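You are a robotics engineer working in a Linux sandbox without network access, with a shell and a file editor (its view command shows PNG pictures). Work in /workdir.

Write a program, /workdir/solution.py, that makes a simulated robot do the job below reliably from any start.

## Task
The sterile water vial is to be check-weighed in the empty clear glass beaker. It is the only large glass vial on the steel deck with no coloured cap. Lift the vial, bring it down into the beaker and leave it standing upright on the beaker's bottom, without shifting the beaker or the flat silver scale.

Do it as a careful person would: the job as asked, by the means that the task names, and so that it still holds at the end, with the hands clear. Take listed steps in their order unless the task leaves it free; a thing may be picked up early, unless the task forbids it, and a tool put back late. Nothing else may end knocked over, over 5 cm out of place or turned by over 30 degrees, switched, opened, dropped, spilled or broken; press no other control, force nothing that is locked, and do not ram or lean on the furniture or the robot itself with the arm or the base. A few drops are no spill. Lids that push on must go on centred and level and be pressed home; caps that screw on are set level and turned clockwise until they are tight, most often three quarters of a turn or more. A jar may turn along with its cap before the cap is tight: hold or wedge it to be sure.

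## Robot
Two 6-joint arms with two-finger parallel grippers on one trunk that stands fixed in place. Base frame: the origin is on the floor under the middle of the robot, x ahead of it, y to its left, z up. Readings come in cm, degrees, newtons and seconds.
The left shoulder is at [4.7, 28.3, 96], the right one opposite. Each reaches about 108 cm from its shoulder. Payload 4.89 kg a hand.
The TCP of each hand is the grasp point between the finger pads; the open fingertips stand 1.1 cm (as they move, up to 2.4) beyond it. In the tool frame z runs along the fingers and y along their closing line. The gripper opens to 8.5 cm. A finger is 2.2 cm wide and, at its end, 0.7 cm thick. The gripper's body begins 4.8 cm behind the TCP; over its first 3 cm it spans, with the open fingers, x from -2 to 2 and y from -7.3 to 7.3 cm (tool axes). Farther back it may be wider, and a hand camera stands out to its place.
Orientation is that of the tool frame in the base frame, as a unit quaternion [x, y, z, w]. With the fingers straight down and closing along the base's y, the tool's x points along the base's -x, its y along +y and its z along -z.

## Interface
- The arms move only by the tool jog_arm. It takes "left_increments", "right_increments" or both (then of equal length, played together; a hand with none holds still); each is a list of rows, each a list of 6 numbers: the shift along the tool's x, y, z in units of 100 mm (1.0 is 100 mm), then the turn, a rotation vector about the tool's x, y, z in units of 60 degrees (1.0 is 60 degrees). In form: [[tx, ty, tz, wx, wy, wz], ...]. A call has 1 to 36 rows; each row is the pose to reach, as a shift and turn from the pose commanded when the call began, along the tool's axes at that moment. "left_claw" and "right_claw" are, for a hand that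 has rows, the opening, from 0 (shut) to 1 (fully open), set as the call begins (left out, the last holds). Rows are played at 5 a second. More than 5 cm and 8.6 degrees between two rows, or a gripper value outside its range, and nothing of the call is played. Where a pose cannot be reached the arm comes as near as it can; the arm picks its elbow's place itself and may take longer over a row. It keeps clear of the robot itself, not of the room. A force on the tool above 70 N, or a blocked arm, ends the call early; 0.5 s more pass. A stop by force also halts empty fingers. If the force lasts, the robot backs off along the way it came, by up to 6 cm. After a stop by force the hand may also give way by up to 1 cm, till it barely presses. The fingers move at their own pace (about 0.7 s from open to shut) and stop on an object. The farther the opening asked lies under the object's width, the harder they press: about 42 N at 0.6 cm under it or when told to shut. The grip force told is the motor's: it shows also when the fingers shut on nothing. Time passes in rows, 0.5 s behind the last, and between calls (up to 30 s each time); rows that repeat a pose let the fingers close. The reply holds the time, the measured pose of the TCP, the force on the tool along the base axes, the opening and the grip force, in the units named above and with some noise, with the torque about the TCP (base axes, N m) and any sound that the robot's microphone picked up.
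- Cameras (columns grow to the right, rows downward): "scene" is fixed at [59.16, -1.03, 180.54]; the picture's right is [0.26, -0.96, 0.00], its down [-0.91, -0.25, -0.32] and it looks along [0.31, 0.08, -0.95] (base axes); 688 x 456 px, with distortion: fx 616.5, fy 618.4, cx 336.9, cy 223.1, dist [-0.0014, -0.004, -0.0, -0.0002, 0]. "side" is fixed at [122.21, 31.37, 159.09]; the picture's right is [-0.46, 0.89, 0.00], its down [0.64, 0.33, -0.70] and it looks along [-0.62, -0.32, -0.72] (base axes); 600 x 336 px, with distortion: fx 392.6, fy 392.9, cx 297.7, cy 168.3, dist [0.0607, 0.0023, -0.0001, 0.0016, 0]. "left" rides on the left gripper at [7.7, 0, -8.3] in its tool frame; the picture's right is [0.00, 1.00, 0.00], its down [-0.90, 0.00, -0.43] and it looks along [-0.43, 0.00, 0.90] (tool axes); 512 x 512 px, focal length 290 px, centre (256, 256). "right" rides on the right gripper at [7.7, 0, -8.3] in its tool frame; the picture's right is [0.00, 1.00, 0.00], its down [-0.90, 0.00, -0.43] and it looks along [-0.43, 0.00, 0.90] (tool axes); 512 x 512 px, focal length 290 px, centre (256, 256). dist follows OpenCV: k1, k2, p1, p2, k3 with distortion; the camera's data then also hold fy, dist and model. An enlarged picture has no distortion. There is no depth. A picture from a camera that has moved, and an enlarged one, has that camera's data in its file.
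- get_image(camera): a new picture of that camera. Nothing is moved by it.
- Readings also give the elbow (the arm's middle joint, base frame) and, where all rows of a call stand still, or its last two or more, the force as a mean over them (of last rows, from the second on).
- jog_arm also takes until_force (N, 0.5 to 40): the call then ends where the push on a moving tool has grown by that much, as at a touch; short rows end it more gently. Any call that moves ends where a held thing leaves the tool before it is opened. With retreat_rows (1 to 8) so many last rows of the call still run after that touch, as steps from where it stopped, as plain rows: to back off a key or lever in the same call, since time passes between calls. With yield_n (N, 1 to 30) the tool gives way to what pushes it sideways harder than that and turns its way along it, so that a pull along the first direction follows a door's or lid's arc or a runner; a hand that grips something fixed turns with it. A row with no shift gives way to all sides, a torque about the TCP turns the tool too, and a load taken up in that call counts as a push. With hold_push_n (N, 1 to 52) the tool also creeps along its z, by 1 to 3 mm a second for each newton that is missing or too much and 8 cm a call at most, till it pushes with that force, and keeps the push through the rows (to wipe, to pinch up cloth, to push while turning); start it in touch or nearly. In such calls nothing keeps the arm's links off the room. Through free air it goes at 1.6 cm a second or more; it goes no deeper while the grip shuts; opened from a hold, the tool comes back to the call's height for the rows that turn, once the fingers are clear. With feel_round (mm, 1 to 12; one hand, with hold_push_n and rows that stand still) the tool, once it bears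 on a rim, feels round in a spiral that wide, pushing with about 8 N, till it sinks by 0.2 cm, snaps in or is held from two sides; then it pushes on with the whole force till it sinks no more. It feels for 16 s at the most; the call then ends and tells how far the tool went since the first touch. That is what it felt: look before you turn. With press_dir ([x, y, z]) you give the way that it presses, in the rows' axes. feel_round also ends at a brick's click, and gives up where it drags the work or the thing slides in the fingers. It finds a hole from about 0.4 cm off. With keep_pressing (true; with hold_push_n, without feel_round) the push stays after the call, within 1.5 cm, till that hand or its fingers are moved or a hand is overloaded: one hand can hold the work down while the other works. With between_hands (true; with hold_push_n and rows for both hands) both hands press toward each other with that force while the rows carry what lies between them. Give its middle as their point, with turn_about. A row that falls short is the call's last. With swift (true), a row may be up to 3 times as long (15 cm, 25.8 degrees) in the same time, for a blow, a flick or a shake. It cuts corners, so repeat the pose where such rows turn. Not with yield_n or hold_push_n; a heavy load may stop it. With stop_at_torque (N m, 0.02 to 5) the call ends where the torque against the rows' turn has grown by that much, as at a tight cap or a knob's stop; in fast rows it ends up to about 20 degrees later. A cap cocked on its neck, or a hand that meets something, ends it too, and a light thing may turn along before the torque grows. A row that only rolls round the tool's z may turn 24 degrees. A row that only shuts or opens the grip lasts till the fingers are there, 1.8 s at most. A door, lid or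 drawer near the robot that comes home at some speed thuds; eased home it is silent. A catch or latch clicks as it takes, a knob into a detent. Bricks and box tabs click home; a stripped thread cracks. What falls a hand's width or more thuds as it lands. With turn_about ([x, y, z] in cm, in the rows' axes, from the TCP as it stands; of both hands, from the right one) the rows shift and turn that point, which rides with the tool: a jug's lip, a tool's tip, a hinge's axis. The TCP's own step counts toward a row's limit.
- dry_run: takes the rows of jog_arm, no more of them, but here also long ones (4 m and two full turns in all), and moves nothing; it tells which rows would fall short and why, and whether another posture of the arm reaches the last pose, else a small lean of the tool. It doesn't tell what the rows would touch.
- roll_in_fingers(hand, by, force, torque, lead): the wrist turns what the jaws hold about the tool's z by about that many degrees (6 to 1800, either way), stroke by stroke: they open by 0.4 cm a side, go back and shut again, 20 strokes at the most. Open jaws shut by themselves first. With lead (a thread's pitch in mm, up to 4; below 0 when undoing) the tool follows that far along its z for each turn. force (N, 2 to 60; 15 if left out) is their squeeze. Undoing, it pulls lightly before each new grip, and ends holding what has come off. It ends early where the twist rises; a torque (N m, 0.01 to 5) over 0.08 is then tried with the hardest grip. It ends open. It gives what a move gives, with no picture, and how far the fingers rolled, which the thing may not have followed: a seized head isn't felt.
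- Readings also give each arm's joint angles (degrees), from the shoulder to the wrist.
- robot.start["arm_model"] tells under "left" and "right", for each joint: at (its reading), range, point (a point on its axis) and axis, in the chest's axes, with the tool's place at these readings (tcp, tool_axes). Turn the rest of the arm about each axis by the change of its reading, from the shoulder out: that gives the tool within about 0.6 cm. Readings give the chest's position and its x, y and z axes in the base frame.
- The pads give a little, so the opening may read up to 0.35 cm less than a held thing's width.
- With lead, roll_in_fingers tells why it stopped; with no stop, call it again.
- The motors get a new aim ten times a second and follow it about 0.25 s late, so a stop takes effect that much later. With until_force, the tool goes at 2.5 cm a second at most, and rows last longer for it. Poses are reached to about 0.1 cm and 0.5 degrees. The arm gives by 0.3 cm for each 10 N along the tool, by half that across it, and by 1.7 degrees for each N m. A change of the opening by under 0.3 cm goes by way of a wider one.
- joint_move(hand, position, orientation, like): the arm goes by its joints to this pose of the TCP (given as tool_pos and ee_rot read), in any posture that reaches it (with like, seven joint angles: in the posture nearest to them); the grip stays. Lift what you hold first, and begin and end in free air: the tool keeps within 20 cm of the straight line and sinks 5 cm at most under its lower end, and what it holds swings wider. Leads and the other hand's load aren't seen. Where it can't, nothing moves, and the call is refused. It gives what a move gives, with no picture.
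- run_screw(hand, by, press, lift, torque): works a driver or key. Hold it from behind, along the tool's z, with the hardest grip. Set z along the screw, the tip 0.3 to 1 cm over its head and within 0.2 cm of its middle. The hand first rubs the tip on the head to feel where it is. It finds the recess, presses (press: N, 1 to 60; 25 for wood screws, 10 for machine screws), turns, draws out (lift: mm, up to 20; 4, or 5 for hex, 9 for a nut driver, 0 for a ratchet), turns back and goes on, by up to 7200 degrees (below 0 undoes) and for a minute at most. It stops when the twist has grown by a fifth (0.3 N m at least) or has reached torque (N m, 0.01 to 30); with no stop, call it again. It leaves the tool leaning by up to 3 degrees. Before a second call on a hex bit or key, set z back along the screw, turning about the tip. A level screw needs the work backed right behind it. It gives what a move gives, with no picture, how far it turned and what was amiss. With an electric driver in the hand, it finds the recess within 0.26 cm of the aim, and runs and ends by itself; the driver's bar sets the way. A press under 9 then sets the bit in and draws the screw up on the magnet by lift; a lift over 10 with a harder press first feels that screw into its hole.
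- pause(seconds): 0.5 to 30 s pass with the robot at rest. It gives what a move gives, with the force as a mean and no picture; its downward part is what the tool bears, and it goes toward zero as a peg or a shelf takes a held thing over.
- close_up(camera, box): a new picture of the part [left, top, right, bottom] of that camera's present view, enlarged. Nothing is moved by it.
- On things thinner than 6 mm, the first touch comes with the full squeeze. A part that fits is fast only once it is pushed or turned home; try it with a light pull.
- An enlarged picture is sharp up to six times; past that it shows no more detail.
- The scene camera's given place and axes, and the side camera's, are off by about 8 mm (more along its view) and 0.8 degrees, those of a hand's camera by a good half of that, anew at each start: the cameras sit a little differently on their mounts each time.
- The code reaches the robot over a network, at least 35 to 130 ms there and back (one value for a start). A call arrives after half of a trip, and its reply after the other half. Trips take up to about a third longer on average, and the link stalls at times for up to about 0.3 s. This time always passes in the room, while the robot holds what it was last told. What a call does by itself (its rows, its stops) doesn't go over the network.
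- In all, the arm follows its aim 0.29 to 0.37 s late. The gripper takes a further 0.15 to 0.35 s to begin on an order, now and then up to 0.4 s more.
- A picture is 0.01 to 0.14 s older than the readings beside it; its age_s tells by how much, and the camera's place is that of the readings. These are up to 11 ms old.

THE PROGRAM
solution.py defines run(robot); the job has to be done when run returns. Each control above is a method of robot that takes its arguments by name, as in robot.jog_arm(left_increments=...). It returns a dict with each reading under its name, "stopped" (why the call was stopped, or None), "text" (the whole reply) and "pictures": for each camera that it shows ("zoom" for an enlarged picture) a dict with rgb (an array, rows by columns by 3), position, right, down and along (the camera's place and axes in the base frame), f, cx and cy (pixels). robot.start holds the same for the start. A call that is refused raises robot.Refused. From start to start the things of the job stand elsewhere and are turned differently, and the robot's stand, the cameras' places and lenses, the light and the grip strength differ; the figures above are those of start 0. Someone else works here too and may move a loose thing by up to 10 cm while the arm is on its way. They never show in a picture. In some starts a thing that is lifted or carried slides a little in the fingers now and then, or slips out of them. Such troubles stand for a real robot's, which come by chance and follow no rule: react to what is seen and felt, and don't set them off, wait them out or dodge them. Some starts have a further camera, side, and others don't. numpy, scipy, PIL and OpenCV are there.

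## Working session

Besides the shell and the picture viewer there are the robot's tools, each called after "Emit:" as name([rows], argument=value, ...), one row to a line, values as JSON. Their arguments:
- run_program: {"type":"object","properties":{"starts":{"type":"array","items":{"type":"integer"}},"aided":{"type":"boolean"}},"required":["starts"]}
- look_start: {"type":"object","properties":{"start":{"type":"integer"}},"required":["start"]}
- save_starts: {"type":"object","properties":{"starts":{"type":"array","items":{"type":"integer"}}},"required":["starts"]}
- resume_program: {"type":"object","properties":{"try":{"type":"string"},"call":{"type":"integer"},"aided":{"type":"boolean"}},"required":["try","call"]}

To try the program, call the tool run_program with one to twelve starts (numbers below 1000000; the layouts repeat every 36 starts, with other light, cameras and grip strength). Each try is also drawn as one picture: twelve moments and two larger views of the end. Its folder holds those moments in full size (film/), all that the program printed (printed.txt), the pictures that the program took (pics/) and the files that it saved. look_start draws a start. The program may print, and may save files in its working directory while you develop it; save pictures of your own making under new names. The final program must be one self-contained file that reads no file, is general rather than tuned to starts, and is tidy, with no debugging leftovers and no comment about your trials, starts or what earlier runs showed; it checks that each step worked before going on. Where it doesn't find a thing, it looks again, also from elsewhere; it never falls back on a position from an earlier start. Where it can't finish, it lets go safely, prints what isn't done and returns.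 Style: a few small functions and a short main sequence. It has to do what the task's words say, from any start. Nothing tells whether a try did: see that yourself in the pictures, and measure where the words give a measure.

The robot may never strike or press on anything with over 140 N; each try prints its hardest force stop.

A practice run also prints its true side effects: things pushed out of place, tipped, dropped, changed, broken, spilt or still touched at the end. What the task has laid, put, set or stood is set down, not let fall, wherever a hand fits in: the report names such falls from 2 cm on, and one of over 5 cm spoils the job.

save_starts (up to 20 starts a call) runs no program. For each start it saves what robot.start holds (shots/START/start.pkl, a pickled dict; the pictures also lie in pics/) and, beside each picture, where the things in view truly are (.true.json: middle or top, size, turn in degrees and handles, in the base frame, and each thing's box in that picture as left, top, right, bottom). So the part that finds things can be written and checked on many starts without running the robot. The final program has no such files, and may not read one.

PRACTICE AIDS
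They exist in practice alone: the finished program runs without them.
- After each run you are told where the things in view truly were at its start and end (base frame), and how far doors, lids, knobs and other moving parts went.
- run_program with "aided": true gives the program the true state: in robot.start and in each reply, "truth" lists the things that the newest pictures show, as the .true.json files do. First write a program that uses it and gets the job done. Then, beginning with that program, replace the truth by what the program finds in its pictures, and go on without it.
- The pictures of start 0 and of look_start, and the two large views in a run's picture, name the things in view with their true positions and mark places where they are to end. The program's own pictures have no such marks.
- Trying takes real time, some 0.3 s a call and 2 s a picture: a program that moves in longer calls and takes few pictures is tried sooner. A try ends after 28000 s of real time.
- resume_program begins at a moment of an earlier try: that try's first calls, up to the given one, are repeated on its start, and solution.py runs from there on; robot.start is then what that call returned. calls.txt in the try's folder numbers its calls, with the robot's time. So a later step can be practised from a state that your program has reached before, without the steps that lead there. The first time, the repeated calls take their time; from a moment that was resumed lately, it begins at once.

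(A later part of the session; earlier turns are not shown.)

View /workdir/v/a.png

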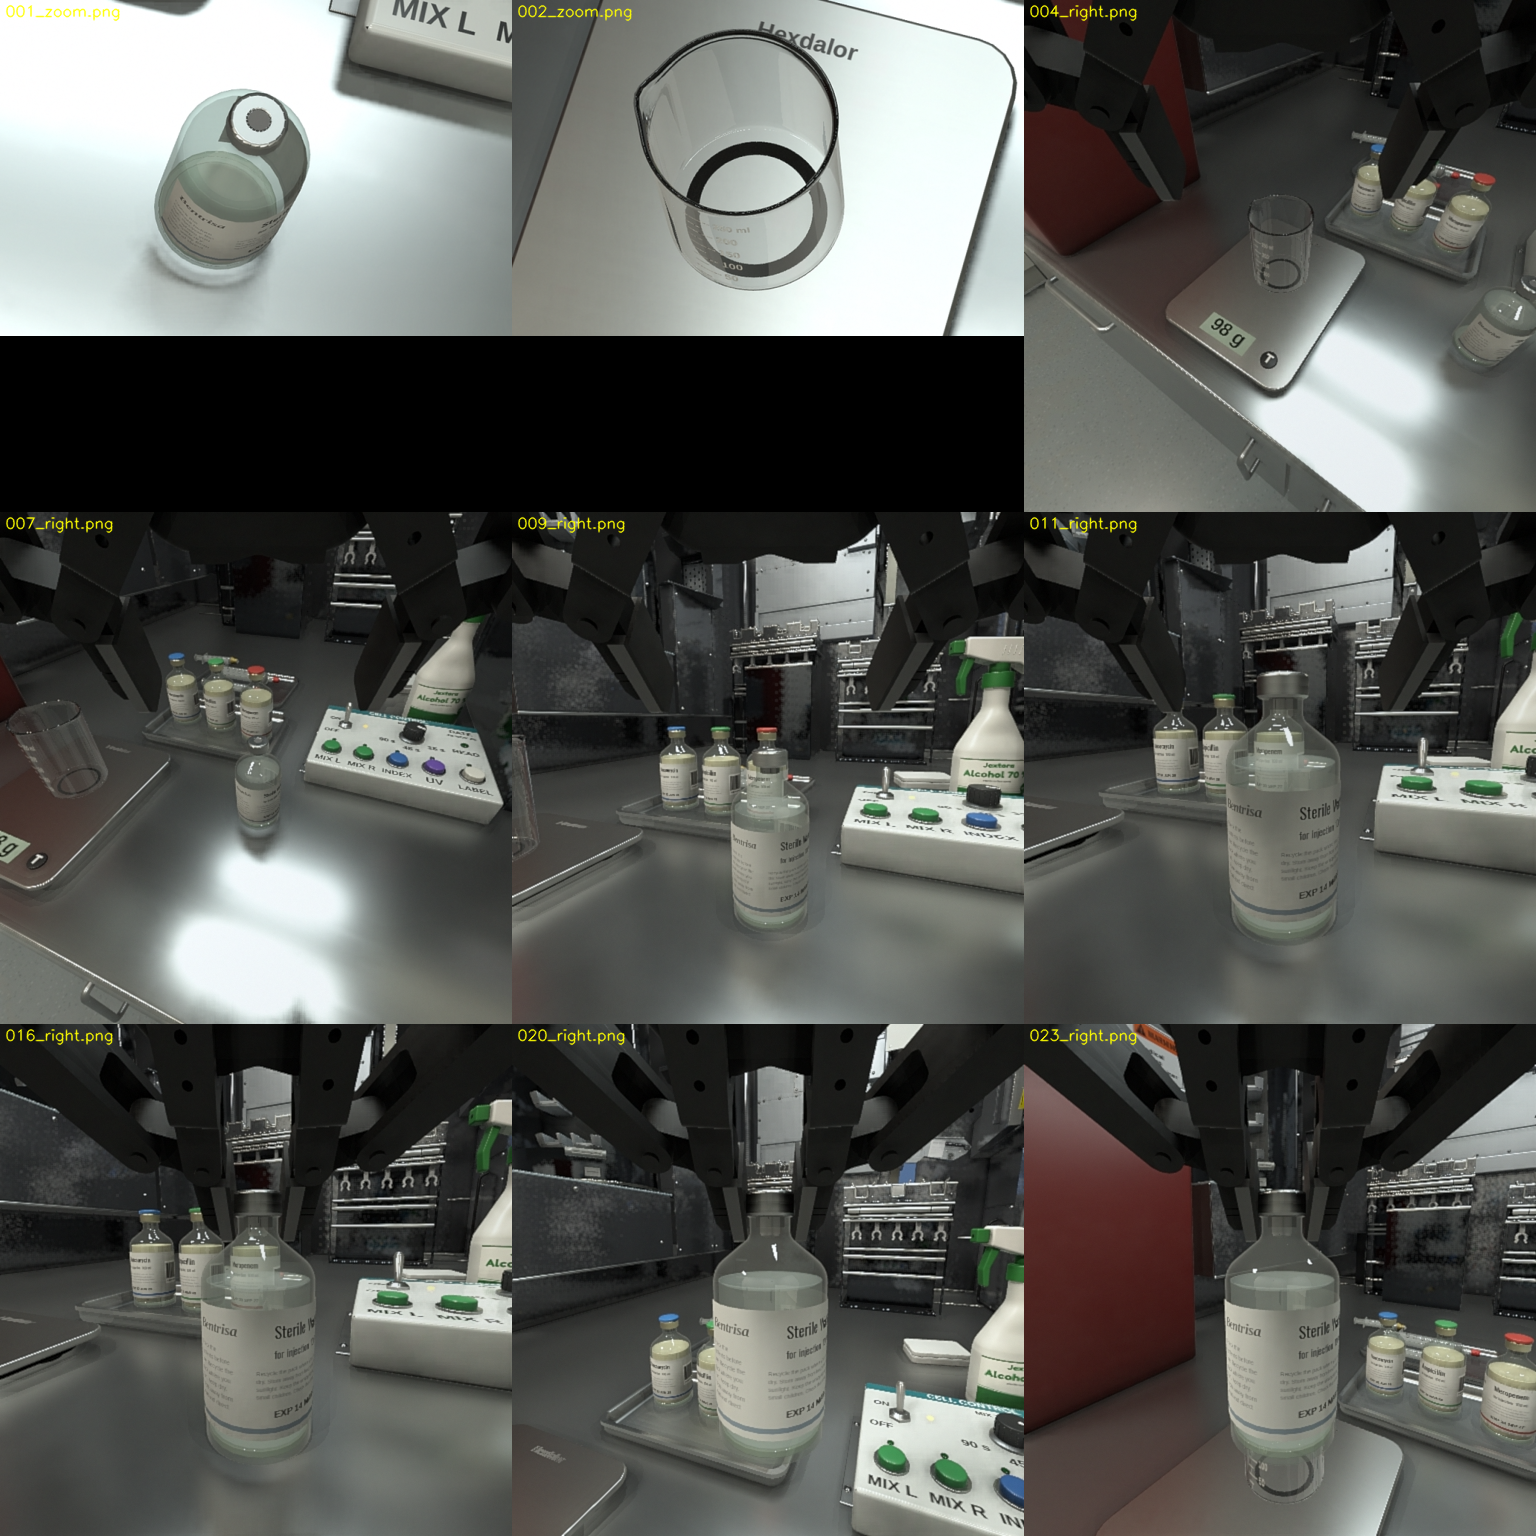

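View /workdir/v/b.png

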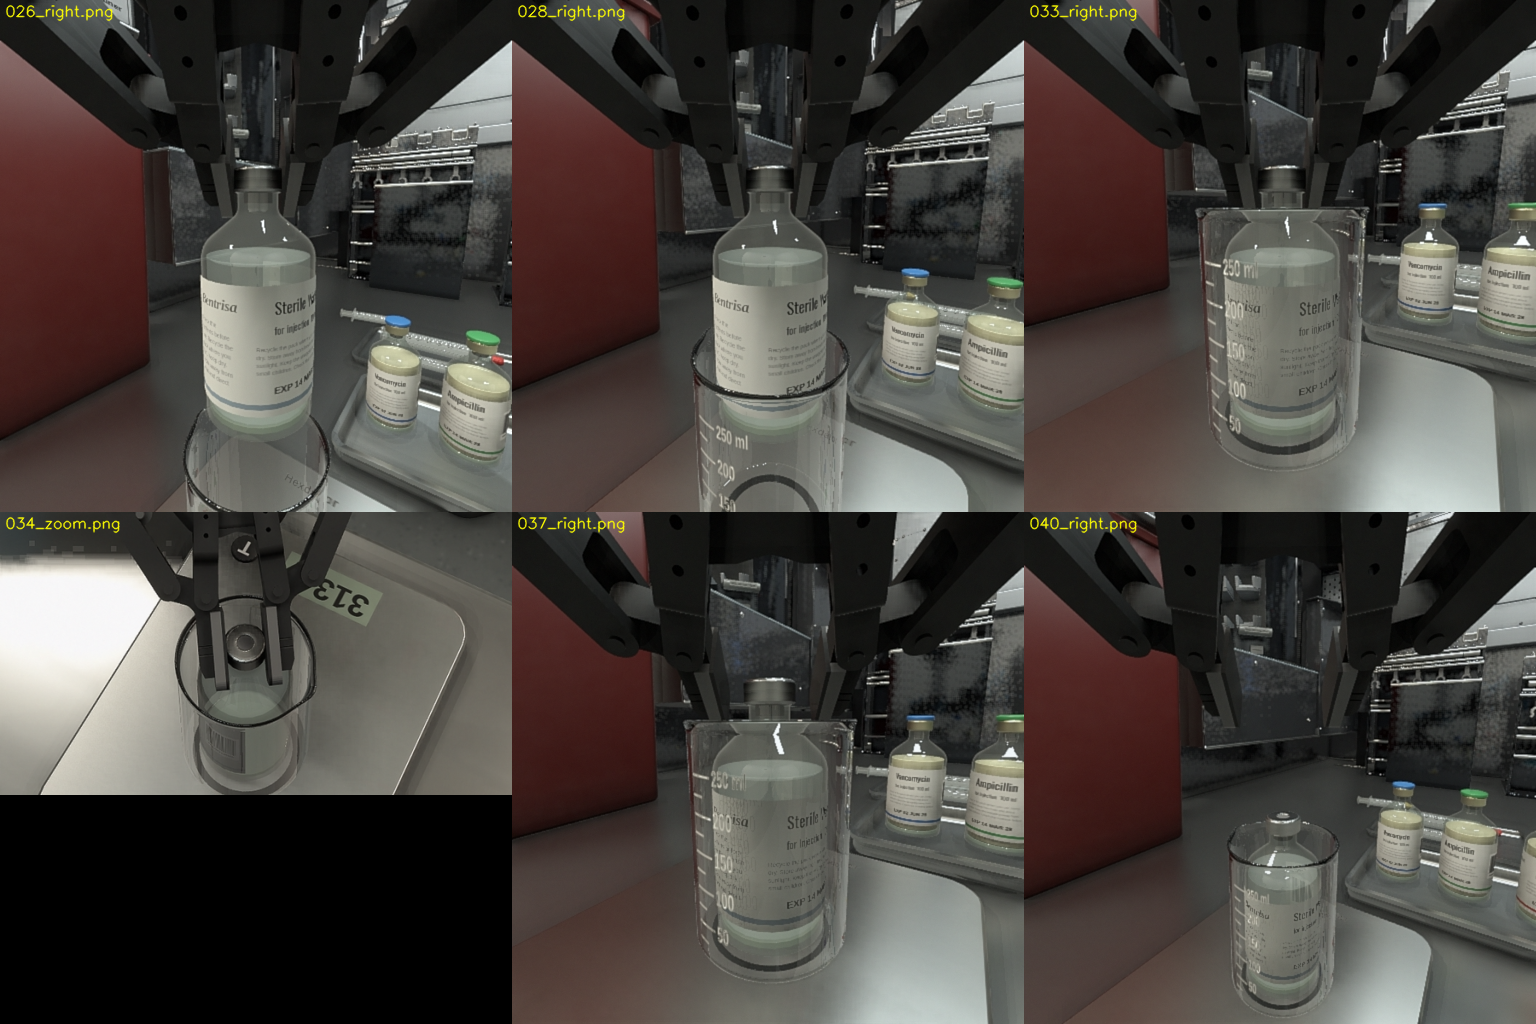

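```bash
cd /workdir; cat > solution.py <<'E'
import numpy as np, pickle
from scipy.spatial.transform import Rotation as Rot
def tool(head,tilt,roll=0):
    return Rot.from_euler('z',head,degrees=True)*Rot.from_euler('y',180-tilt,degrees=True)*Rot.from_euler('z',roll,degrees=True)
class Arm:
    def __init__(s,robot,hand):
        s.robot,s.hand,s.r=robot,hand,robot.start
    @property
    def pos(s): return np.array(s.r[s.hand+'_tool_pos'])
    @property
    def rot(s): return Rot.from_quat(s.r[s.hand+'_ee_rot'])
    def go(s,p,R=None,claw=None,step=4.0,hold=1,**kw):
        R=s.rot if R is None else R
        d=s.rot.inv().apply(np.array(p)-s.pos); w=(s.rot.inv()*R).as_rotvec(degrees=True)
        n=int(max(1,np.ceil(np.linalg.norm(d)/step),np.ceil(np.linalg.norm(w)/8)))
        rows=[list(np.r_[d/10,w/60]*min(1,k/n)) for k in range(1,n+1+hold)]
        a={s.hand+'_increments':rows}
        if claw is not None: a[s.hand+'_claw']=claw
        s.r=s.robot.jog_arm(**a,**kw)
        extra=[l for l in s.r['text'].split('\n') if not l.startswith(('left','right','chest','time'))]
        print('go',np.round(p,2),'->',[s.r[s.hand+k] for k in ('_tool_pos','_wrist_force','_grip_width','_grip_force')],s.r['stopped'],s.r['time_s'],extra)
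def proj(c,P):
    d=np.array(P)-c['position']; z=d@c['along']
    return np.array([c['cx']+c['f']*(d@c['right'])/z,c['cy']+c.get('fy',c['f'])*(d@c['down'])/z])
def run(robot):
    log=[]; T={}
    def note(tag,r,cam):
        T.update({t['name']:t for t in r['truth']})
        log.append(dict(tag=tag,pic=r['pictures'][cam],truth=dict(T),pos=a.pos,rot=a.rot.as_quat()))
        print('   ',tag,{k:T['sterile water vial'].get(k) for k in('centre','tilt','foot_top_z')},T['lab beaker']['centre'])
    def snap(tag): note(tag,robot.get_image(camera='right'),'right')
    V=lambda: np.array(T['sterile water vial']['centre'])
    B=lambda: np.array(T['lab beaker']['centre'])-[0,.2,0]
    a=Arm(robot,'right')
    for c in robot.start['pictures']: note('start_'+c,robot.start,c)
    sc=robot.start['pictures']['scene']
    for n,P in (('v',V()),('b',B())):
        u=np.clip(proj(sc,P),57,[688-57,456-57]); note('zoom_'+n,robot.close_up(camera='scene',box=[int(u[0]-57),int(u[1]-57),int(u[0]+57),int(u[1]+57)]),'zoom')
    def hd(P): return np.degrees(np.arctan2(P[1]+42,P[0]-6))
    def fw(P): h=np.radians(hd(P)); return np.array([np.cos(h),np.sin(h),0])
    def view(P,R,dist):
        a.go(P-R.apply(np.array([7.7,0,-8.3])+dist*np.array([-.2,0,.98])),R)
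    try:
        b=B()
        for i,(dh,t,ro) in enumerate([(-25,30,0),(0,20,0),(25,45,0)]):
            view(b,tool(hd(b)+dh,t,ro),24); snap(f'b{i}')
        v=V(); view(v,tool(hd(v),40),25); snap('v0')
        for i,back in enumerate((7,1,1)):
            v=V(); R=tool(hd(v),58); z=R.apply([0,0,1]); g=np.r_[v[:2],88.5]
            a.go(g-back*z,R,step=2.5); snap(f'v{i+1}')
        a.go(a.pos,R,claw=0,hold=0)
        a.go(g-z+[0,0,13.5],R,step=2); snap('h0')
        b=B(); R=tool(hd(b),58); z=R.apply([0,0,1]); g=np.r_[b[:2],102]-z
        for tag,p,st in (('h1',g-9*fw(b),3),('h2',g,2),('h3',g-[0,0,5],1),('h4',g-[0,0,10],1)):
            if a.r['right_grip_width']<1: break
            a.go(p,R,step=st); snap(tag)
        if a.r['right_grip_width']<1:
            print('LOST'); robot.pause(seconds=2); snap('lost'); a.go(a.pos+[-15,0,5],tool(20,30),claw=1); snap('lost2'); note('lost_scene',robot.get_image(camera='scene'),'scene'); return
        a.go(g-[0,0,12.5],R,step=.15,until_force=2)
        a.go(a.pos,R,claw=0.42,hold=0)
        a.go(a.pos-6*z+[0,0,4],R,step=2); snap('end0')
        view(b,tool(hd(b),40),25); snap('end1')
    finally:
        pickle.dump(log,open('log.pkl','wb'))
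E
cp solution.py collect1.py
```

```text
(no output)
```

Emit:
run_program(starts=[1,2,3,4,5,6], aided=true)

```text
start 1: the program ran to its end; ended at 37 s after 33 calls; force stops 0; side effects: none; picture: runs/003_start1/film.png
truly, at the start (base frame, cm): sterile water vial middle [95.8, -29.3, 83.3], turned 31.0 degrees; lab beaker middle [90.8, 10.2, 84.5], turned -90.0 degrees; bench scale tare button middle [80.4, 4.5, 79.9], slid to -0.0 (shut 0.0, open 0.2)
truly, at the end (base frame, cm): sterile water vial middle [90.8, 10.0, 85.5], turned 54.0 degrees; lab beaker middle [90.8, 10.1, 84.5], turned -90.0 degrees; bench scale tare button middle [80.4, 4.5, 79.9], slid to -0.0 (shut 0.0, open 0.2); bench scale middle [89.0, 10.0, 78.9], turned -90.0 degrees; flip cap middle [111.3, 6.8, 89.3], turned -89.0 degrees; flip cap middle [111.4, 0.0, 89.3], turned -111.0 degrees; flip cap middle [110.3, -6.8, 89.3], turned -96.0 degrees; large vancomycin vial middle [111.3, 6.8, 83.7], turned -89.0 degrees; large ampicillin vial middle [111.4, 0.0, 83.7], turned -111.0 degrees; large meropenem vial middle [110.3, -6.8, 83.7], turned -96.0 degrees; steel vial tray middle [110.0, 0.0, 78.9], turned -89.0 degrees; left mixer button middle [106.1, -19.1, 82.2], slid to -0.0 (shut 0.0, open 0.4); right mixer button middle [106.1, -23.2, 82.2], slid to -0.0 (shut 0.0, open 0.4); sharps bin middle [90.8, 44.9, 99.0], turned -90.0 degrees; cell power switch middle [113.3, -20.0, 83.8], turned to 22.0 degrees (shut -22.0, open 22.0); carousel index button middle [106.1, -27.3, 82.2], slid to -0.0 (shut 0.0, open 0.4)
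truly, parts that move: bench scale tare button slides from 0 (shut) to 2 (open) mm: -0 at the start, -0 to -0 on the way, -0 at the end; left mixer button slides from 0 (shut) to 4 (open) mm: -0 at the start, -0 to -0 on the way, -0 at the end; right mixer button slides from 0 (shut) to 4 (open) mm: -0 at the start, -0 to -0 on the way, -0 at the end; cell power switch turns from -22 (shut) to 22 (open) degrees: 22 at the start, 22 to 22 on the way, 22 at the end; plunger of the small tray syringe slides from 0 (shut) to 59 (open) mm: -0 at the start, -0 to -0 on the way, -0 at the end; carousel index button slides from 0 (shut) to 4 (open) mm: -0 at the start, -0 to -0 on the way, -0 at the end; ultraviolet start button slides from 0 (shut) to 4 (open) mm: -0 at the start, -0 to -0 on the way, -0 at the end; label print button slides from 0 (shut) to 4 (open) mm: -0 at the start, -0 to -0 on the way, -0 at the end
92 -30.13  92.21] -> [[89.79, -30.27, 92.16], [0.1, -0.3, -0.5], 8.52, 0.1] None 12.5 []
    v1 {'centre': [95.8, -29.3, 83.3], 'tilt': 0, 'foot_top_z': [78.0, 88.7]} [90.8, 10.2, 84.5]
go [ 94.96 -29.42  89.03] -> [[95.07, -29.37, 89.22], [-0.1, 0.4, 1.1], 8.52, 0.0] None 14.0 []
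    v2 {'centre': [95.8, -29.3, 83.3], 'tilt': 0, 'foot_top_z': [78.0, 88.7]} [90.8, 10.2, 84.5]
go [ 94.96 -29.42  89.03] -> [[94.94, -29.47, 89.02], [0.3, 0.2, -0.6], 8.52, 0.1] None 15.1 []
    v3 {'centre': [95.8, -29.3, 83.3], 'tilt': 0, 'foot_top_z': [78.0, 88.7]} [90.8, 10.2, 84.5]
go [ 94.94 -29.47  89.02] -> [[94.94, -29.47, 89.02], [0.6, -1.0, -0.1], 2.07, 38.6] None 16.8 []
go [ 94.96 -29.42 102.53] -> [[95.06, -29.4, 102.4], [-0.5, 0.2, -1.7], 2.07, 38.8] None 19.1 []
    h0 {'centre': [95.9, -29.3, 96.7], 'tilt': 0, 'foot_top_z': [91.4, 102.1]} [90.8, 10.2, 84.5]
go [ 82.4    4.85 102.53] -> [[82.6, 4.91, 102.46], [0.0, 0.5, -1.4], 2.07, 38.8] None 22.6 []
    h1 {'centre': [83.3, 5.4, 96.8], 'tilt': 0, 'foot_top_z': [91.4, 102.2]} [90.8, 10.2, 84.5]
go [ 90.08   9.56 102.53] -> [[90.07, 9.61, 102.49], [0.0, 0.4, -1.8], 2.07, 38.7] None 24.6 []
    h2 {'centre': [90.8, 10.1, 96.8], 'tilt': 0, 'foot_top_z': [91.5, 102.2]} [90.8, 10.2, 84.5]
go [90.08  9.56 97.53] -> [[90.15, 9.51, 97.56], [-0.5, -0.1, -1.1], 2.07, 38.9] None 26.5 []
    h3 {'centre': [90.9, 9.9, 91.9], 'tilt': 0, 'foot_top_z': [86.5, 97.3]} [90.8, 10.2, 84.5]
go [90.08  9.56 92.53] -> [[90.0, 9.66, 92.68], [0.2, 0.3, -2.0], 2.07, 38.3] None 28.6 []
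    h4 {'centre': [90.7, 10.2, 87.0], 'tilt': 0, 'foot_top_z': [81.7, 92.4]} [90.8, 10.2, 84.5]
go [90.08  9.56 90.03] -> [[90.02, 9.6, 91.19], [0.3, 0.7, 0.5], 2.07, 38.9] stopped in row 12 (right hand): the force on the tool changed by as much as was asked; the commanded pose now lies on the row's line, as far along as the tool got 31.7 ["stopped in row 12 (right hand): the force on the tool changed by as much as was asked; the commanded pose now lies on the row's line, as far along as the tool got"]
go [90.02  9.6  91.19] -> [[90.0, 9.5, 91.21], [-0.5, 0.4, 0.5], 3.65, 0.0] None 33.1 []
go [85.66  6.84 98.39] -> [[85.8, 6.99, 98.36], [0.3, 0.6, 0.1], 3.65, 0.0] None 35.0 []
    end0 {'centre': [90.8, 10.0, 85.5], 'tilt': 0, 'foot_top_z': [80.2, 90.9]} [90.8, 10.1, 84.5]
go [83.69  5.64 98.65] -> [[83.6, 5.59, 98.71], [0.0, 0.4, 0.8], 3.65, 0.0] None 36.5 []
    end1 {'centre': [90.8, 10.0, 85.5], 'tilt': 0, 'foot_top_z': [80.2, 90.9]} [90.8, 10.1, 84.5]

start 2: the program ran to its end; ended at 39 s after 33 calls; force stops 0; side effects: none; picture: runs/003_start2/film.png
truly, at the start (base frame, cm): sterile water vial middle [80.9, -27.8, 83.3], turned 89.0 degrees; lab beaker middle [90.8, 15.2, 84.5], turned -90.0 degrees; bench scale tare button middle [80.4, 9.5, 79.9], slid to -0.0 (shut 0.0, open 0.2)
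truly, at the end (base frame, cm): sterile water vial middle [90.8, 15.0, 85.5], turned 112.0 degrees; lab beaker middle [90.8, 15.2, 84.5], turned -90.0 degrees; bench scale tare button middle [80.4, 9.5, 79.9], slid to -0.0 (shut 0.0, open 0.2); bench scale middle [89.0, 15.0, 78.9], turned -90.0 degrees; flip cap middle [111.3, 11.8, 89.3], turned -89.0 degrees; flip cap middle [111.4, 5.0, 89.3], turned -111.0 degrees; flip cap middle [110.3, -1.8, 89.3], turned -96.0 degrees; large vancomycin vial middle [111.3, 11.8, 83.7], turned -89.0 degrees; large ampicillin vial middle [111.4, 5.0, 83.7], turned -111.0 degrees; large meropenem vial middle [110.3, -1.8, 83.7], turned -96.0 degrees; steel vial tray middle [110.0, 5.0, 78.9], turned -89.0 degrees; left mixer button middle [106.1, -14.1, 82.2], slid to -0.0 (shut 0.0, open 0.4); right mixer button middle [106.1, -18.2, 82.2], slid to -0.0 (shut 0.0, open 0.4); sharps bin middle [90.8, 49.9, 99.0], turned -90.0 degrees; cell power switch middle [113.3, -15.0, 83.8], turned to 22.0 degrees (shut -22.0, open 22.0); carousel index button middle [106.1, -22.3, 82.2], slid to -0.0 (shut 0.0, open 0.4)
truly, parts that move: bench scale tare button slides from 0 (shut) to 2 (open) mm: -0 at the start, -0 to -0 on the way, -0 at the end; left mixer button slides from 0 (shut) to 4 (open) mm: -0 at the start, -0 to -0 on the way, -0 at the end; right mixer button slides from 0 (shut) to 4 (open) mm: -0 at the start, -0 to -0 on the way, -0 at the end; cell power switch turns from -22 (shut) to 22 (open) degrees: 22 at the start, 22 to 22 on the way, 22 at the end; plunger of the small tray syringe slides from 0 (shut) to 59 (open) mm: -0 at the start, -0 to -0 on the way, -0 at the end; carousel index button slides from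 0 (shut) to 4 (open) mm: -0 at the start, -0 to -0 on the way, -0 at the end; ultraviolet start button slides from 0 (shut) to 4 (open) mm: -0 at the start, -0 to -0 on the way, -0 at the end; label print button slides from 0 (shut) to 4 (open) mm: -0 at the start, -0 to -0 on the way, -0 at the end
-> [[75.06, -28.98, 92.15], [0.1, 0.0, 0.4], 8.52, 0.0] None 13.2 []
    v1 {'centre': [80.9, -27.8, 83.3], 'tilt': 0, 'foot_top_z': [78.0, 88.7]} [90.8, 15.2, 84.5]
go [ 80.07 -27.96  89.03] -> [[80.02, -28.03, 89.22], [0.4, -0.6, 1.1], 8.52, 0.1] None 14.9 []
    v2 {'centre': [80.9, -27.8, 83.3], 'tilt': 0, 'foot_top_z': [78.0, 88.7]} [90.8, 15.2, 84.5]
go [ 80.07 -27.96  89.03] -> [[80.09, -27.98, 89.01], [0.3, -0.2, -0.3], 8.52, 0.0] None 16.2 []
    v3 {'centre': [80.9, -27.8, 83.3], 'tilt': 0, 'foot_top_z': [78.0, 88.7]} [90.8, 15.2, 84.5]
go [ 80.09 -27.98  89.01] -> [[80.09, -27.97, 88.91], [0.7, -0.1, -0.4], 2.04, 40.8] None 17.8 []
go [ 80.07 -27.96 102.53] -> [[79.98, -27.97, 102.58], [0.2, 0.6, -1.5], 2.04, 40.1] None 20.2 []
    h0 {'centre': [80.8, -27.8, 97.0], 'tilt': 0, 'foot_top_z': [91.7, 102.4]} [90.8, 15.2, 84.5]
go [ 82.63   9.51 102.53] -> [[82.7, 9.5, 102.59], [-0.2, 0.2, -2.4], 2.04, 40.9] None 23.9 []
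    h1 {'centre': [83.4, 10.0, 97.0], 'tilt': 0, 'foot_top_z': [91.7, 102.4]} [90.8, 15.2, 84.5]
go [ 90.1   14.53 102.53] -> [[90.04, 14.52, 102.45], [-0.2, -0.1, -1.4], 2.04, 40.4] None 26.0 []
    h2 {'centre': [90.7, 15.0, 96.9], 'tilt': 0, 'foot_top_z': [91.5, 102.3]} [90.8, 15.2, 84.5]
go [90.1  14.53 97.53] -> [[90.15, 14.61, 97.57], [0.0, 0.0, -1.1], 2.04, 40.4] None 28.1 []
    h3 {'centre': [90.8, 15.1, 92.0], 'tilt': 0, 'foot_top_z': [86.6, 97.4]} [90.8, 15.2, 84.5]
go [90.1  14.53 92.53] -> [[90.23, 14.51, 92.52], [0.8, -0.4, -2.0], 2.04, 40.7] None 30.4 []
    h4 {'centre': [90.9, 14.9, 86.9], 'tilt': 0, 'foot_top_z': [81.6, 92.3]} [90.8, 15.2, 84.5]
go [90.1  14.53 90.03] -> [[90.09, 14.45, 91.12], [0.2, 0.4, 0.6], 2.04, 41.3] stopped in row 12 (right hand): the force on the tool changed by as much as was asked; the commanded pose now lies on the row's line, as far along as the tool got 33.6 ["stopped in row 12 (right hand): the force on the tool changed by as much as was asked; the commanded pose now lies on the row's line, as far along as the tool got"]
go [90.09 14.45 91.12] -> [[90.15, 14.5, 91.13], [-1.2, 0.6, -0.5], 3.65, 0.1] None 35.2 []
go [85.93 11.66 98.31] -> [[85.73, 11.63, 98.38], [0.0, 0.4, 0.0], 3.65, 0.2] None 37.1 []
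    end0 {'centre': [90.8, 15.0, 85.5], 'tilt': 0, 'foot_top_z': [80.2, 90.9]} [90.8, 15.2, 84.5]
go [83.87 10.34 98.65] -> [[83.91, 10.4, 98.52], [-0.8, -0.4, -0.1], 3.65, 0.0] None 38.8 []
    end1 {'centre': [90.8, 15.0, 85.5], 'tilt': 0, 'foot_top_z': [80.2, 90.9]} [90.8, 15.2, 84.5]

start 3: the program ran to its end; ended at 40 s after 33 calls; force stops 0; side effects: none; picture: runs/003_start3/film.png
truly, at the start (base frame, cm): sterile water vial middle [82.0, -30.2, 83.3], turned 2.0 degrees; lab beaker middle [90.8, 10.2, 84.5], turned -90.0 degrees
truly, at the end (base frame, cm): sterile water vial middle [90.9, 10.2, 85.5], turned 25.0 degrees; lab beaker middle [90.8, 10.2, 84.5], turned -90.0 degrees; bench scale tare button middle [80.4, 4.5, 79.9], slid to -0.0 (shut 0.0, open 0.2); bench scale middle [89.0, 10.0, 78.9], turned -90.0 degrees; flip cap middle [111.3, 6.8, 89.3], turned -89.0 degrees; flip cap middle [111.4, 0.0, 89.3], turned -111.0 degrees; flip cap middle [110.3, -6.8, 89.3], turned -96.0 degrees; large vancomycin vial middle [111.3, 6.8, 83.7], turned -89.0 degrees; large ampicillin vial middle [111.4, 0.0, 83.7], turned -111.0 degrees; large meropenem vial middle [110.3, -6.8, 83.7], turned -96.0 degrees; steel vial tray middle [110.0, 0.0, 78.9], turned -89.0 degrees; left mixer button middle [106.1, -19.1, 82.2], slid to -0.0 (shut 0.0, open 0.4); sharps bin middle [90.8, 44.9, 99.0], turned -90.0 degrees; right mixer button middle [106.1, -23.2, 82.2], slid to -0.0 (shut 0.0, open 0.4); cell power switch middle [113.3, -20.0, 83.8], turned to 22.0 degrees (shut -22.0, open 22.0); carousel index button middle [106.1, -27.3, 82.2], slid to -0.0 (shut 0.0, open 0.4)
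truly, parts that move: bench scale tare button slides from 0 (shut) to 2 (open) mm: -0 at the start, -0 to -0 on the way, -0 at the end; left mixer button slides from 0 (shut) to 4 (open) mm: -0 at the start, -0 to -0 on the way, -0 at the end; right mixer button slides from 0 (shut) to 4 (open) mm: -0 at the start, -0 to -0 on the way, -0 at the end; cell power switch turns from -22 (shut) to 22 (open) degrees: 22 at the start, 22 to 22 on the way, 22 at the end; plunger of the small tray syringe slides from 0 (shut) to 59 (open) mm: -0 at the start, -0 to -0 on the way, -0 at the end; carousel index button slides from 0 (shut) to 4 (open) mm: -0 at the start, -0 to -0 on the way, -0 at the end; ultraviolet start button slides from 0 (shut) to 4 (open) mm: -0 at the start, -0 to -0 on the way, -0 at the end; label print button slides from 0 (shut) to 4 (open) mm: -0 at the start, -0 to -0 on the way, -0 at the end
92.21] -> [[76.1, -31.03, 92.2], [-0.2, 0.0, -0.7], 8.52, 0.1] None 13.2 []
    v1 {'centre': [82.0, -30.2, 83.3], 'tilt': 0, 'foot_top_z': [78.0, 88.7]} [90.8, 10.2, 84.5]
go [ 81.16 -30.33  89.03] -> [[81.23, -30.25, 88.96], [-0.2, -0.3, 0.7], 8.52, 0.0] None 14.9 []
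    v2 {'centre': [82.0, -30.2, 83.3], 'tilt': 0, 'foot_top_z': [78.0, 88.7]} [90.8, 10.2, 84.5]
go [ 81.16 -30.33  89.03] -> [[81.12, -30.4, 89.04], [-0.9, -0.4, 0.4], 8.52, 0.1] None 16.3 []
    v3 {'centre': [82.0, -30.2, 83.3], 'tilt': 0, 'foot_top_z': [78.0, 88.7]} [90.8, 10.2, 84.5]
go [ 81.12 -30.4   89.04] -> [[81.03, -30.37, 89.0], [0.8, -0.2, -0.3], 2.06, 21.4] None 18.1 []
go [ 81.16 -30.33 102.53] -> [[81.0, -30.48, 102.53], [0.2, -0.9, -2.1], 2.06, 21.1] None 20.5 []
    h0 {'centre': [82.0, -30.3, 96.9], 'tilt': 1, 'foot_top_z': [91.5, 102.3]} [90.8, 10.2, 84.5]
go [ 82.4    4.85 102.53] -> [[82.49, 4.73, 102.36], [1.2, 0.0, -1.8], 2.06, 20.5] None 24.2 []
    h1 {'centre': [83.4, 5.3, 96.7], 'tilt': 1, 'foot_top_z': [91.3, 102.1]} [90.8, 10.2, 84.5]
go [ 90.08   9.56 102.53] -> [[90.13, 9.54, 102.72], [0.0, -0.4, -2.0], 2.06, 21.0] None 26.3 []
    h2 {'centre': [91.0, 10.1, 97.1], 'tilt': 0, 'foot_top_z': [91.7, 102.4]} [90.8, 10.2, 84.5]
go [90.08  9.56 97.53] -> [[90.22, 9.82, 97.33], [-0.2, -0.5, -2.3], 2.06, 20.6] None 28.8 []
    h3 {'centre': [91.1, 10.4, 91.7], 'tilt': 0, 'foot_top_z': [86.3, 97.0]} [90.8, 10.2, 84.5]
go [90.08  9.56 92.53] -> [[90.01, 9.55, 92.71], [-0.5, 0.8, -1.4], 2.06, 21.1] None 30.9 []
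    h4 {'centre': [90.9, 10.1, 87.0], 'tilt': 0, 'foot_top_z': [81.7, 92.4]} [90.8, 10.2, 84.5]
go [90.08  9.56 90.03] -> [[90.04, 9.55, 91.2], [0.3, 0.6, 0.3], 2.06, 20.6] stopped in row 13 (right hand): the force on the tool changed by as much as was asked; the commanded pose now lies on the row's line, as far along as the tool got 34.2 ["stopped in row 13 (right hand): the force on the tool changed by as much as was asked; the commanded pose now lies on the row's line, as far along as the tool got"]
go [90.04  9.55 91.2 ] -> [[90.04, 9.52, 91.31], [0.1, 0.3, -0.9], 3.54, 0.1] None 35.9 []
go [85.7   6.86 98.49] -> [[85.93, 6.65, 98.48], [0.1, 0.2, -0.4], 3.54, 0.0] None 38.0 []
    end0 {'centre': [90.9, 10.2, 85.5], 'tilt': 0, 'foot_top_z': [80.2, 90.9]} [90.8, 10.2, 84.5]
go [83.69  5.64 98.65] -> [[83.46, 5.87, 98.63], [0.8, -0.5, -1.4], 3.54, 0.1] None 39.7 []
    end1 {'centre': [90.9, 10.2, 85.5], 'tilt': 0, 'foot_top_z': [80.2, 90.9]} [90.8, 10.2, 84.5]

start 4: the program ran to its end; ended at 34 s after 33 calls; force stops 0; side effects: none; picture: runs/003_start4/film.png
truly, at the start (base frame, cm): sterile water vial middle [91.6, -7.8, 83.3], turned 63.0 degrees; lab beaker middle [90.8, 10.2, 84.5], turned -90.0 degrees
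truly, at the end (base frame, cm): sterile water vial middle [90.8, 9.8, 85.5], turned 73.0 degrees; lab beaker middle [90.8, 10.2, 84.5], turned -90.0 degrees; bench scale tare button middle [80.4, 4.5, 79.9], slid to -0.0 (shut 0.0, open 0.2); bench scale middle [89.0, 10.0, 78.9], turned -90.0 degrees; flip cap middle [111.3, 6.8, 89.3], turned -89.0 degrees; flip cap middle [111.4, 0.0, 89.3], turned -111.0 degrees; flip cap middle [110.3, -6.8, 89.3], turned -96.0 degrees; large vancomycin vial middle [111.3, 6.8, 83.7], turned -89.0 degrees; large ampicillin vial middle [111.4, 0.0, 83.7], turned -111.0 degrees; large meropenem vial middle [110.3, -6.8, 83.7], turned -96.0 degrees; steel vial tray middle [110.0, 0.0, 78.9], turned -89.0 degrees; left mixer button middle [106.1, -19.1, 82.2], slid to -0.0 (shut 0.0, open 0.4); right mixer button middle [106.1, -23.2, 82.2], slid to -0.0 (shut 0.0, open 0.4); sharps bin middle [90.8, 44.9, 99.0], turned -90.0 degrees; cell power switch middle [113.3, -20.0, 83.8], turned to 22.0 degrees (shut -22.0, open 22.0); carousel index button middle [106.1, -27.3, 82.2], slid to -0.0 (shut 0.0, open 0.4)
truly, parts that move: bench scale tare button slides from 0 (shut) to 2 (open) mm: -0 at the start, -0 to -0 on the way, -0 at the end; left mixer button slides from 0 (shut) to 4 (open) mm: -0 at the start, -0 to -0 on the way, -0 at the end; right mixer button slides from 0 (shut) to 4 (open) mm: -0 at the start, -0 to -0 on the way, -0 at the end; cell power switch turns from -22 (shut) to 22 (open) degrees: 22 at the start, 22 to 22 on the way, 22 at the end; plunger of the small tray syringe slides from 0 (shut) to 59 (open) mm: -0 at the start, -0 to -0 on the way, -0 at the end; carousel index button slides from 0 (shut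) to 4 (open) mm: -0 at the start, -0 to -0 on the way, -0 at the end; ultraviolet start button slides from 0 (shut) to 4 (open) mm: -0 at the start, -0 to -0 on the way, -0 at the end

go [ 86.09 -10.    92.21] -> [[86.14, -10.0, 92.19], [0.2, 0.3, 0.0], 8.52, 0.1] None 11.2 []
    v1 {'centre': [91.6, -7.8, 83.3], 'tilt': 0, 'foot_top_z': [78.0, 88.7]} [90.8, 10.2, 84.5]
go [90.81 -8.11 89.03] -> [[90.74, -8.12, 89.04], [0.4, -0.4, 0.5], 8.52, 0.1] None 12.7 []
    v2 {'centre': [91.6, -7.8, 83.3], 'tilt': 0, 'foot_top_z': [78.0, 88.7]} [90.8, 10.2, 84.5]
go [90.81 -8.11 89.03] -> [[90.85, -8.13, 89.04], [-0.4, 0.0, 0.0], 8.52, 0.0] None 13.8 []
    v3 {'centre': [91.6, -7.8, 83.3], 'tilt': 0, 'foot_top_z': [78.0, 88.7]} [90.8, 10.2, 84.5]
go [90.85 -8.13 89.04] -> [[90.84, -8.12, 89.05], [0.1, 0.6, 0.2], 2.02, 36.8] None 15.4 []
go [ 90.81  -8.11 102.53] -> [[90.74, -8.02, 102.54], [-0.1, -0.9, -0.9], 2.02, 36.5] None 17.7 []
    h0 {'centre': [91.5, -7.8, 96.9], 'tilt': 1, 'foot_top_z': [91.5, 102.3]} [90.8, 10.2, 84.5]
go [ 82.4    4.85 102.53] -> [[82.34, 4.81, 102.48], [-0.1, -0.3, -2.1], 2.02, 36.7] None 19.8 []
    h1 {'centre': [83.1, 5.1, 96.8], 'tilt': 1, 'foot_top_z': [91.4, 102.2]} [90.8, 10.2, 84.5]
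go [ 90.08   9.56 102.53] -> [[90.1, 9.55, 102.59], [-0.3, 0.8, -1.1], 2.02, 37.3] None 21.8 []
    h2 {'centre': [90.8, 9.9, 96.9], 'tilt': 1, 'foot_top_z': [91.5, 102.3]} [90.8, 10.2, 84.5]
go [90.08  9.56 97.53] -> [[90.08, 9.43, 97.45], [-0.2, -0.2, -1.5], 2.02, 37.4] None 23.9 []
    h3 {'centre': [90.8, 9.8, 91.8], 'tilt': 1, 'foot_top_z': [86.4, 97.1]} [90.8, 10.2, 84.5]
go [90.08  9.56 92.53] -> [[90.08, 9.69, 92.56], [0.5, 0.3, -1.6], 2.02, 36.5] None 26.1 []
    h4 {'centre': [90.8, 10.0, 86.8], 'tilt': 1, 'foot_top_z': [81.5, 92.2]} [90.8, 10.2, 84.5]
go [90.08  9.56 90.03] -> [[90.08, 9.61, 91.27], [0.8, 0.0, 1.2], 2.02, 37.0] stopped in row 11 (right hand): the force on the tool changed by as much as was asked; the commanded pose now lies on the row's line, as far along as the tool got 28.8 ["stopped in row 11 (right hand): the force on the tool changed by as much as was asked; the commanded pose now lies on the row's line, as far along as the tool got"]
go [90.08  9.61 91.27] -> [[90.08, 9.49, 91.28], [-0.4, -0.2, -0.3], 3.54, 0.1] None 30.3 []
go [85.74  6.83 98.46] -> [[85.7, 6.92, 98.46], [-0.4, 0.6, 0.0], 3.54, 0.1] None 32.2 []
    end0 {'centre': [90.8, 9.8, 85.5], 'tilt': 0, 'foot_top_z': [80.2, 90.9]} [90.8, 10.2, 84.5]
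go [83.69  5.64 98.65] -> [[83.65, 5.61, 98.58], [0.2, -0.3, -0.4], 3.54, 0.0] None 33.7 []
    end1 {'centre': [90.8, 9.8, 85.5], 'tilt': 0, 'foot_top_z': [80.2, 90.9]} [90.8, 10.2, 84.5]

start 5: the program ran to its end; ended at 36 s after 33 calls; force stops 0; side effects: none; picture: runs/003_start5/film.png
truly, at the start (base frame, cm): sterile water vial middle [80.5, -18.9, 83.3], turned 18.0 degrees; lab beaker middle [85.8, 10.2, 84.5], turned -90.0 degrees
truly, at the end (base frame, cm): sterile water vial middle [85.9, 10.0, 85.5], turned 34.0 degrees; lab beaker middle [85.8, 10.2, 84.5], turned -90.0 degrees; bench scale tare button middle [75.4, 4.5, 79.9], slid to -0.0 (shut 0.0, open 0.2); bench scale middle [84.0, 10.0, 78.9], turned -90.0 degrees; flip cap middle [106.3, 6.8, 89.3], turned -89.0 degrees; flip cap middle [106.4, 0.0, 89.3], turned -111.0 degrees; flip cap middle [105.3, -6.8, 89.3], turned -96.0 degrees; large vancomycin vial middle [106.3, 6.8, 83.7], turned -89.0 degrees; large ampicillin vial middle [106.4, 0.0, 83.7], turned -111.0 degrees; large meropenem vial middle [105.3, -6.8, 83.7], turned -96.0 degrees; steel vial tray middle [105.0, 0.0, 78.9], turned -89.0 degrees; left mixer button middle [101.1, -19.1, 82.2], slid to -0.0 (shut 0.0, open 0.4); sharps bin middle [85.8, 44.9, 99.0], turned -90.0 degrees
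truly, parts that move: bench scale tare button slides from 0 (shut) to 2 (open) mm: -0 at the start, -0 to -0 on the way, -0 at the end; left mixer button slides from 0 (shut) to 4 (open) mm: -0 at the start, -0 to -0 on the way, -0 at the end; right mixer button slides from 0 (shut) to 4 (open) mm: -0 at the start, -0 to -0 on the way, -0 at the end; cell power switch turns from -22 (shut) to 22 (open) degrees: 22 at the start, 22 to 22 on the way, 22 at the end; plunger of the small tray syringe slides from 0 (shut) to 59 (open) mm: -0 at the start, -0 to -0 on the way, -0 at the end; ultraviolet start button slides from 0 (shut) to 4 (open) mm: -0 at the start, -0 to -0 on the way, -0 at the end; right cell drawer slides from 0 (shut) to 360 (open) mm: 0 at the start, 0 to 0 on the way, 0 at the end; carousel index button slides from 0 (shut) to 4 (open) mm: -0 at the start, -0 to -0 on the way, -0 at the end
2.21] -> [[74.85, -20.7, 92.28], [0.3, 0.1, 0.4], 8.54, 0.0] None 11.7 []
    v1 {'centre': [80.5, -18.9, 83.3], 'tilt': 0, 'foot_top_z': [78.0, 88.7]} [85.8, 10.2, 84.5]
go [ 79.69 -19.15  89.03] -> [[79.84, -19.18, 89.07], [-0.5, -0.1, 0.2], 8.54, 0.1] None 13.4 []
    v2 {'centre': [80.5, -18.9, 83.3], 'tilt': 0, 'foot_top_z': [78.0, 88.7]} [85.8, 10.2, 84.5]
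go [ 79.69 -19.15  89.03] -> [[79.62, -19.12, 89.05], [-0.4, -0.7, 0.1], 8.54, 0.0] None 14.6 []
    v3 {'centre': [80.5, -18.9, 83.3], 'tilt': 0, 'foot_top_z': [78.0, 88.7]} [85.8, 10.2, 84.5]
go [ 79.62 -19.12  89.05] -> [[79.63, -19.03, 89.02], [0.4, -0.2, 1.5], 2.04, 44.5] None 16.3 []
go [ 79.69 -19.15 102.53] -> [[79.72, -19.1, 102.44], [-0.2, -0.1, -1.1], 2.04, 43.7] None 18.6 []
    h0 {'centre': [80.6, -18.9, 96.8], 'tilt': 1, 'foot_top_z': [91.4, 102.2]} [85.8, 10.2, 84.5]
go [ 77.55   4.62 102.53] -> [[77.48, 4.77, 102.57], [0.0, -0.3, -1.2], 2.04, 44.0] None 21.3 []
    h1 {'centre': [78.3, 5.2, 96.9], 'tilt': 1, 'foot_top_z': [91.6, 102.3]} [85.8, 10.2, 84.5]
go [ 85.09   9.54 102.53] -> [[85.12, 9.42, 102.54], [-0.2, -0.2, -1.9], 2.04, 44.0] None 23.4 []
    h2 {'centre': [85.9, 9.8, 96.9], 'tilt': 1, 'foot_top_z': [91.5, 102.3]} [85.8, 10.2, 84.5]
go [85.09  9.54 97.53] -> [[85.09, 9.46, 97.53], [0.8, -0.5, -1.6], 2.04, 44.2] None 25.6 []
    h3 {'centre': [85.9, 9.9, 91.9], 'tilt': 1, 'foot_top_z': [86.5, 97.3]} [85.8, 10.2, 84.5]
go [85.09  9.54 92.53] -> [[85.16, 9.55, 92.47], [-0.3, -0.7, -1.8], 2.04, 43.8] None 27.8 []
    h4 {'centre': [85.9, 10.0, 86.8], 'tilt': 1, 'foot_top_z': [81.4, 92.2]} [85.8, 10.2, 84.5]
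go [85.09  9.54 90.03] -> [[85.05, 9.56, 91.2], [1.1, -0.4, 0.9], 2.04, 44.1] stopped in row 12 (right hand): the force on the tool changed by as much as was asked; the commanded pose now lies on the row's line, as far along as the tool got 30.9 ["stopped in row 12 (right hand): the force on the tool changed by as much as was asked; the commanded pose now lies on the row's line, as far along as the tool got"]
go [85.05  9.56 91.2 ] -> [[85.06, 9.67, 91.22], [0.3, 0.1, -1.0], 3.64, 0.1] None 32.5 []
go [80.8   6.89 98.4 ] -> [[80.79, 6.86, 98.39], [0.2, 1.1, 0.6], 3.64, 0.2] None 34.5 []
    end0 {'centre': [85.9, 10.0, 85.5], 'tilt': 0, 'foot_top_z': [80.2, 90.9]} [85.8, 10.2, 84.5]
go [78.81  5.44 98.65] -> [[78.83, 5.34, 98.56], [-0.9, -0.2, 0.6], 3.64, 0.0] None 36.1 []
    end1 {'centre': [85.9, 10.0, 85.5], 'tilt': 0, 'foot_top_z': [80.2, 90.9]} [85.8, 10.2, 84.5]

start 6: the program ran to its end; ended at 34 s after 33 calls; force stops 0; side effects: none; picture: runs/003_start6/film.png
truly, at the start (base frame, cm): sterile water vial middle [75.3, -4.3, 83.3], turned -22.0 degrees; lab beaker middle [85.8, 15.2, 84.5], turned -90.0 degrees; sharps bin middle [85.8, 49.9, 99.0], turned -90.0 degrees; bench scale tare button middle [75.4, 9.5, 79.9], slid to -0.0 (shut 0.0, open 0.2); bench scale middle [84.0, 15.0, 78.9], turned -90.0 degrees
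truly, at the end (base frame, cm): sterile water vial middle [85.7, 14.9, 85.5], turned -15.0 degrees; lab beaker middle [85.8, 15.2, 84.5], turned -90.0 degrees; bench scale tare button middle [75.4, 9.5, 79.9], slid to -0.0 (shut 0.0, open 0.2); bench scale middle [84.0, 15.0, 78.9], turned -90.0 degrees; flip cap middle [106.3, 11.8, 89.3], turned -89.0 degrees; flip cap middle [106.4, 5.0, 89.3], turned -111.0 degrees; flip cap middle [105.3, -1.8, 89.3], turned -96.0 degrees; large vancomycin vial middle [106.3, 11.8, 83.7], turned -89.0 degrees; large ampicillin vial middle [106.4, 5.0, 83.7], turned -111.0 degrees; large meropenem vial middle [105.3, -1.8, 83.7], turned -96.0 degrees; steel vial tray middle [105.0, 5.0, 78.9], turned -89.0 degrees; sharps bin middle [85.8, 49.9, 99.0], turned -90.0 degrees; left mixer button middle [101.1, -14.1, 82.2], slid to -0.0 (shut 0.0, open 0.4); right mixer button middle [101.1, -18.2, 82.2], slid to -0.0 (shut 0.0, open 0.4); cell power switch middle [108.3, -15.0, 83.8], turned to 22.0 degrees (shut -22.0, open 22.0); carousel index button middle [101.1, -22.3, 82.2], slid to -0.0 (shut 0.0, open 0.4)
truly, parts that move: bench scale tare button slides from 0 (shut) to 2 (open) mm: -0 at the start, -0 to -0 on the way, -0 at the end; left mixer button slides from 0 (shut) to 4 (open) mm: -0 at the start, -0 to -0 on the way, -0 at the end; right mixer button slides from 0 (shut) to 4 (open) mm: -0 at the start, -0 to -0 on the way, -0 at the end; cell power switch turns from -22 (shut) to 22 (open) degrees: 22 at the start, 22 to 22 on the way, 22 at the end; plunger of the small tray syringe slides from 0 (shut) to 59 (open) mm: -0 at the start, -0 to -0 on the way, -0 at the end; carousel index button slides from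 0 (shut) to 4 (open) mm: -0 at the start, -0 to -0 on the way, -0 at the end; ultraviolet start button slides from 0 (shut) to 4 (open) mm: -0 at the start, -0 to -0 on the way, -0 at the end; label print button slides from 0 (shut) to 4 (open) mm: -0 at the start, -0 to -0 on the way, -0 at the end
 -7.14 92.21] -> [[70.2, -7.26, 92.44], [-0.5, 0.1, 0.4], 8.52, 0.0] None 11.3 []
    v1 {'centre': [75.3, -4.3, 83.3], 'tilt': 0, 'foot_top_z': [78.0, 88.7]} [85.8, 15.2, 84.5]
go [74.56 -4.71 89.03] -> [[74.53, -4.72, 89.08], [-0.2, 1.0, -0.1], 8.52, 0.1] None 12.9 []
    v2 {'centre': [75.3, -4.3, 83.3], 'tilt': 0, 'foot_top_z': [78.0, 88.7]} [85.8, 15.2, 84.5]
go [74.56 -4.71 89.03] -> [[74.63, -4.72, 89.11], [0.0, 0.4, -0.1], 8.52, 0.0] None 14.1 []
    v3 {'centre': [75.3, -4.3, 83.3], 'tilt': 0, 'foot_top_z': [78.0, 88.7]} [85.8, 15.2, 84.5]
go [74.63 -4.72 89.11] -> [[74.62, -4.64, 89.06], [0.2, 0.1, -0.8], 2.05, 30.4] None 15.7 []
go [ 74.56  -4.71 102.53] -> [[74.52, -4.75, 102.55], [-0.2, -0.3, -1.4], 2.05, 30.1] None 18.0 []
    h0 {'centre': [75.2, -4.4, 96.8], 'tilt': 0, 'foot_top_z': [91.5, 102.2]} [85.8, 15.2, 84.5]
go [ 77.79   9.28 102.53] -> [[77.76, 9.24, 102.24], [-0.1, 0.0, -1.0], 2.05, 30.8] None 20.0 []
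    h1 {'centre': [78.3, 9.7, 96.5], 'tilt': 1, 'foot_top_z': [91.1, 101.9]} [85.8, 15.2, 84.5]
go [ 85.11  14.51 102.53] -> [[85.05, 14.56, 102.88], [0.1, -0.1, -1.0], 2.05, 30.6] None 22.0 []
    h2 {'centre': [85.6, 15.0, 97.2], 'tilt': 0, 'foot_top_z': [91.8, 102.5]} [85.8, 15.2, 84.5]
go [85.11 14.51 97.53] -> [[85.14, 14.57, 97.52], [-0.4, 1.0, -1.0], 2.05, 31.1] None 24.1 []
    h3 {'centre': [85.8, 15.0, 91.8], 'tilt': 0, 'foot_top_z': [86.4, 97.1]} [85.8, 15.2, 84.5]
go [85.11 14.51 92.53] -> [[85.16, 14.52, 92.33], [-0.7, 0.0, -1.3], 2.05, 31.2] None 26.1 []
    h4 {'centre': [85.8, 14.9, 86.6], 'tilt': 0, 'foot_top_z': [81.2, 92.0]} [85.8, 15.2, 84.5]
go [85.11 14.51 90.03] -> [[85.09, 14.45, 91.27], [-0.1, -0.6, 0.6], 2.05, 30.3] stopped in row 11 (right hand): the force on the tool changed by as much as was asked; the commanded pose now lies on the row's line, as far along as the tool got 28.9 ["stopped in row 11 (right hand): the force on the tool changed by as much as was asked; the commanded pose now lies on the row's line, as far along as the tool got"]
go [85.09 14.45 91.27] -> [[85.09, 14.53, 91.27], [-1.0, 0.2, -1.2], 3.52, 0.0] None 30.5 []
go [80.95 11.57 98.45] -> [[81.01, 11.68, 98.49], [-0.8, -0.1, 0.8], 3.52, 0.0] None 32.4 []
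    end0 {'centre': [85.7, 14.9, 85.5], 'tilt': 0, 'foot_top_z': [80.2, 90.9]} [85.8, 15.2, 84.5]
go [79.01 10.15 98.65] -> [[79.04, 9.99, 98.6], [0.5, -0.5, 0.0], 3.52, 0.0] None 34.0 []
    end1 {'centre': [85.7, 14.9, 85.5], 'tilt': 0, 'foot_top_z': [80.2, 90.9]} [85.8, 15.2, 84.5]
```

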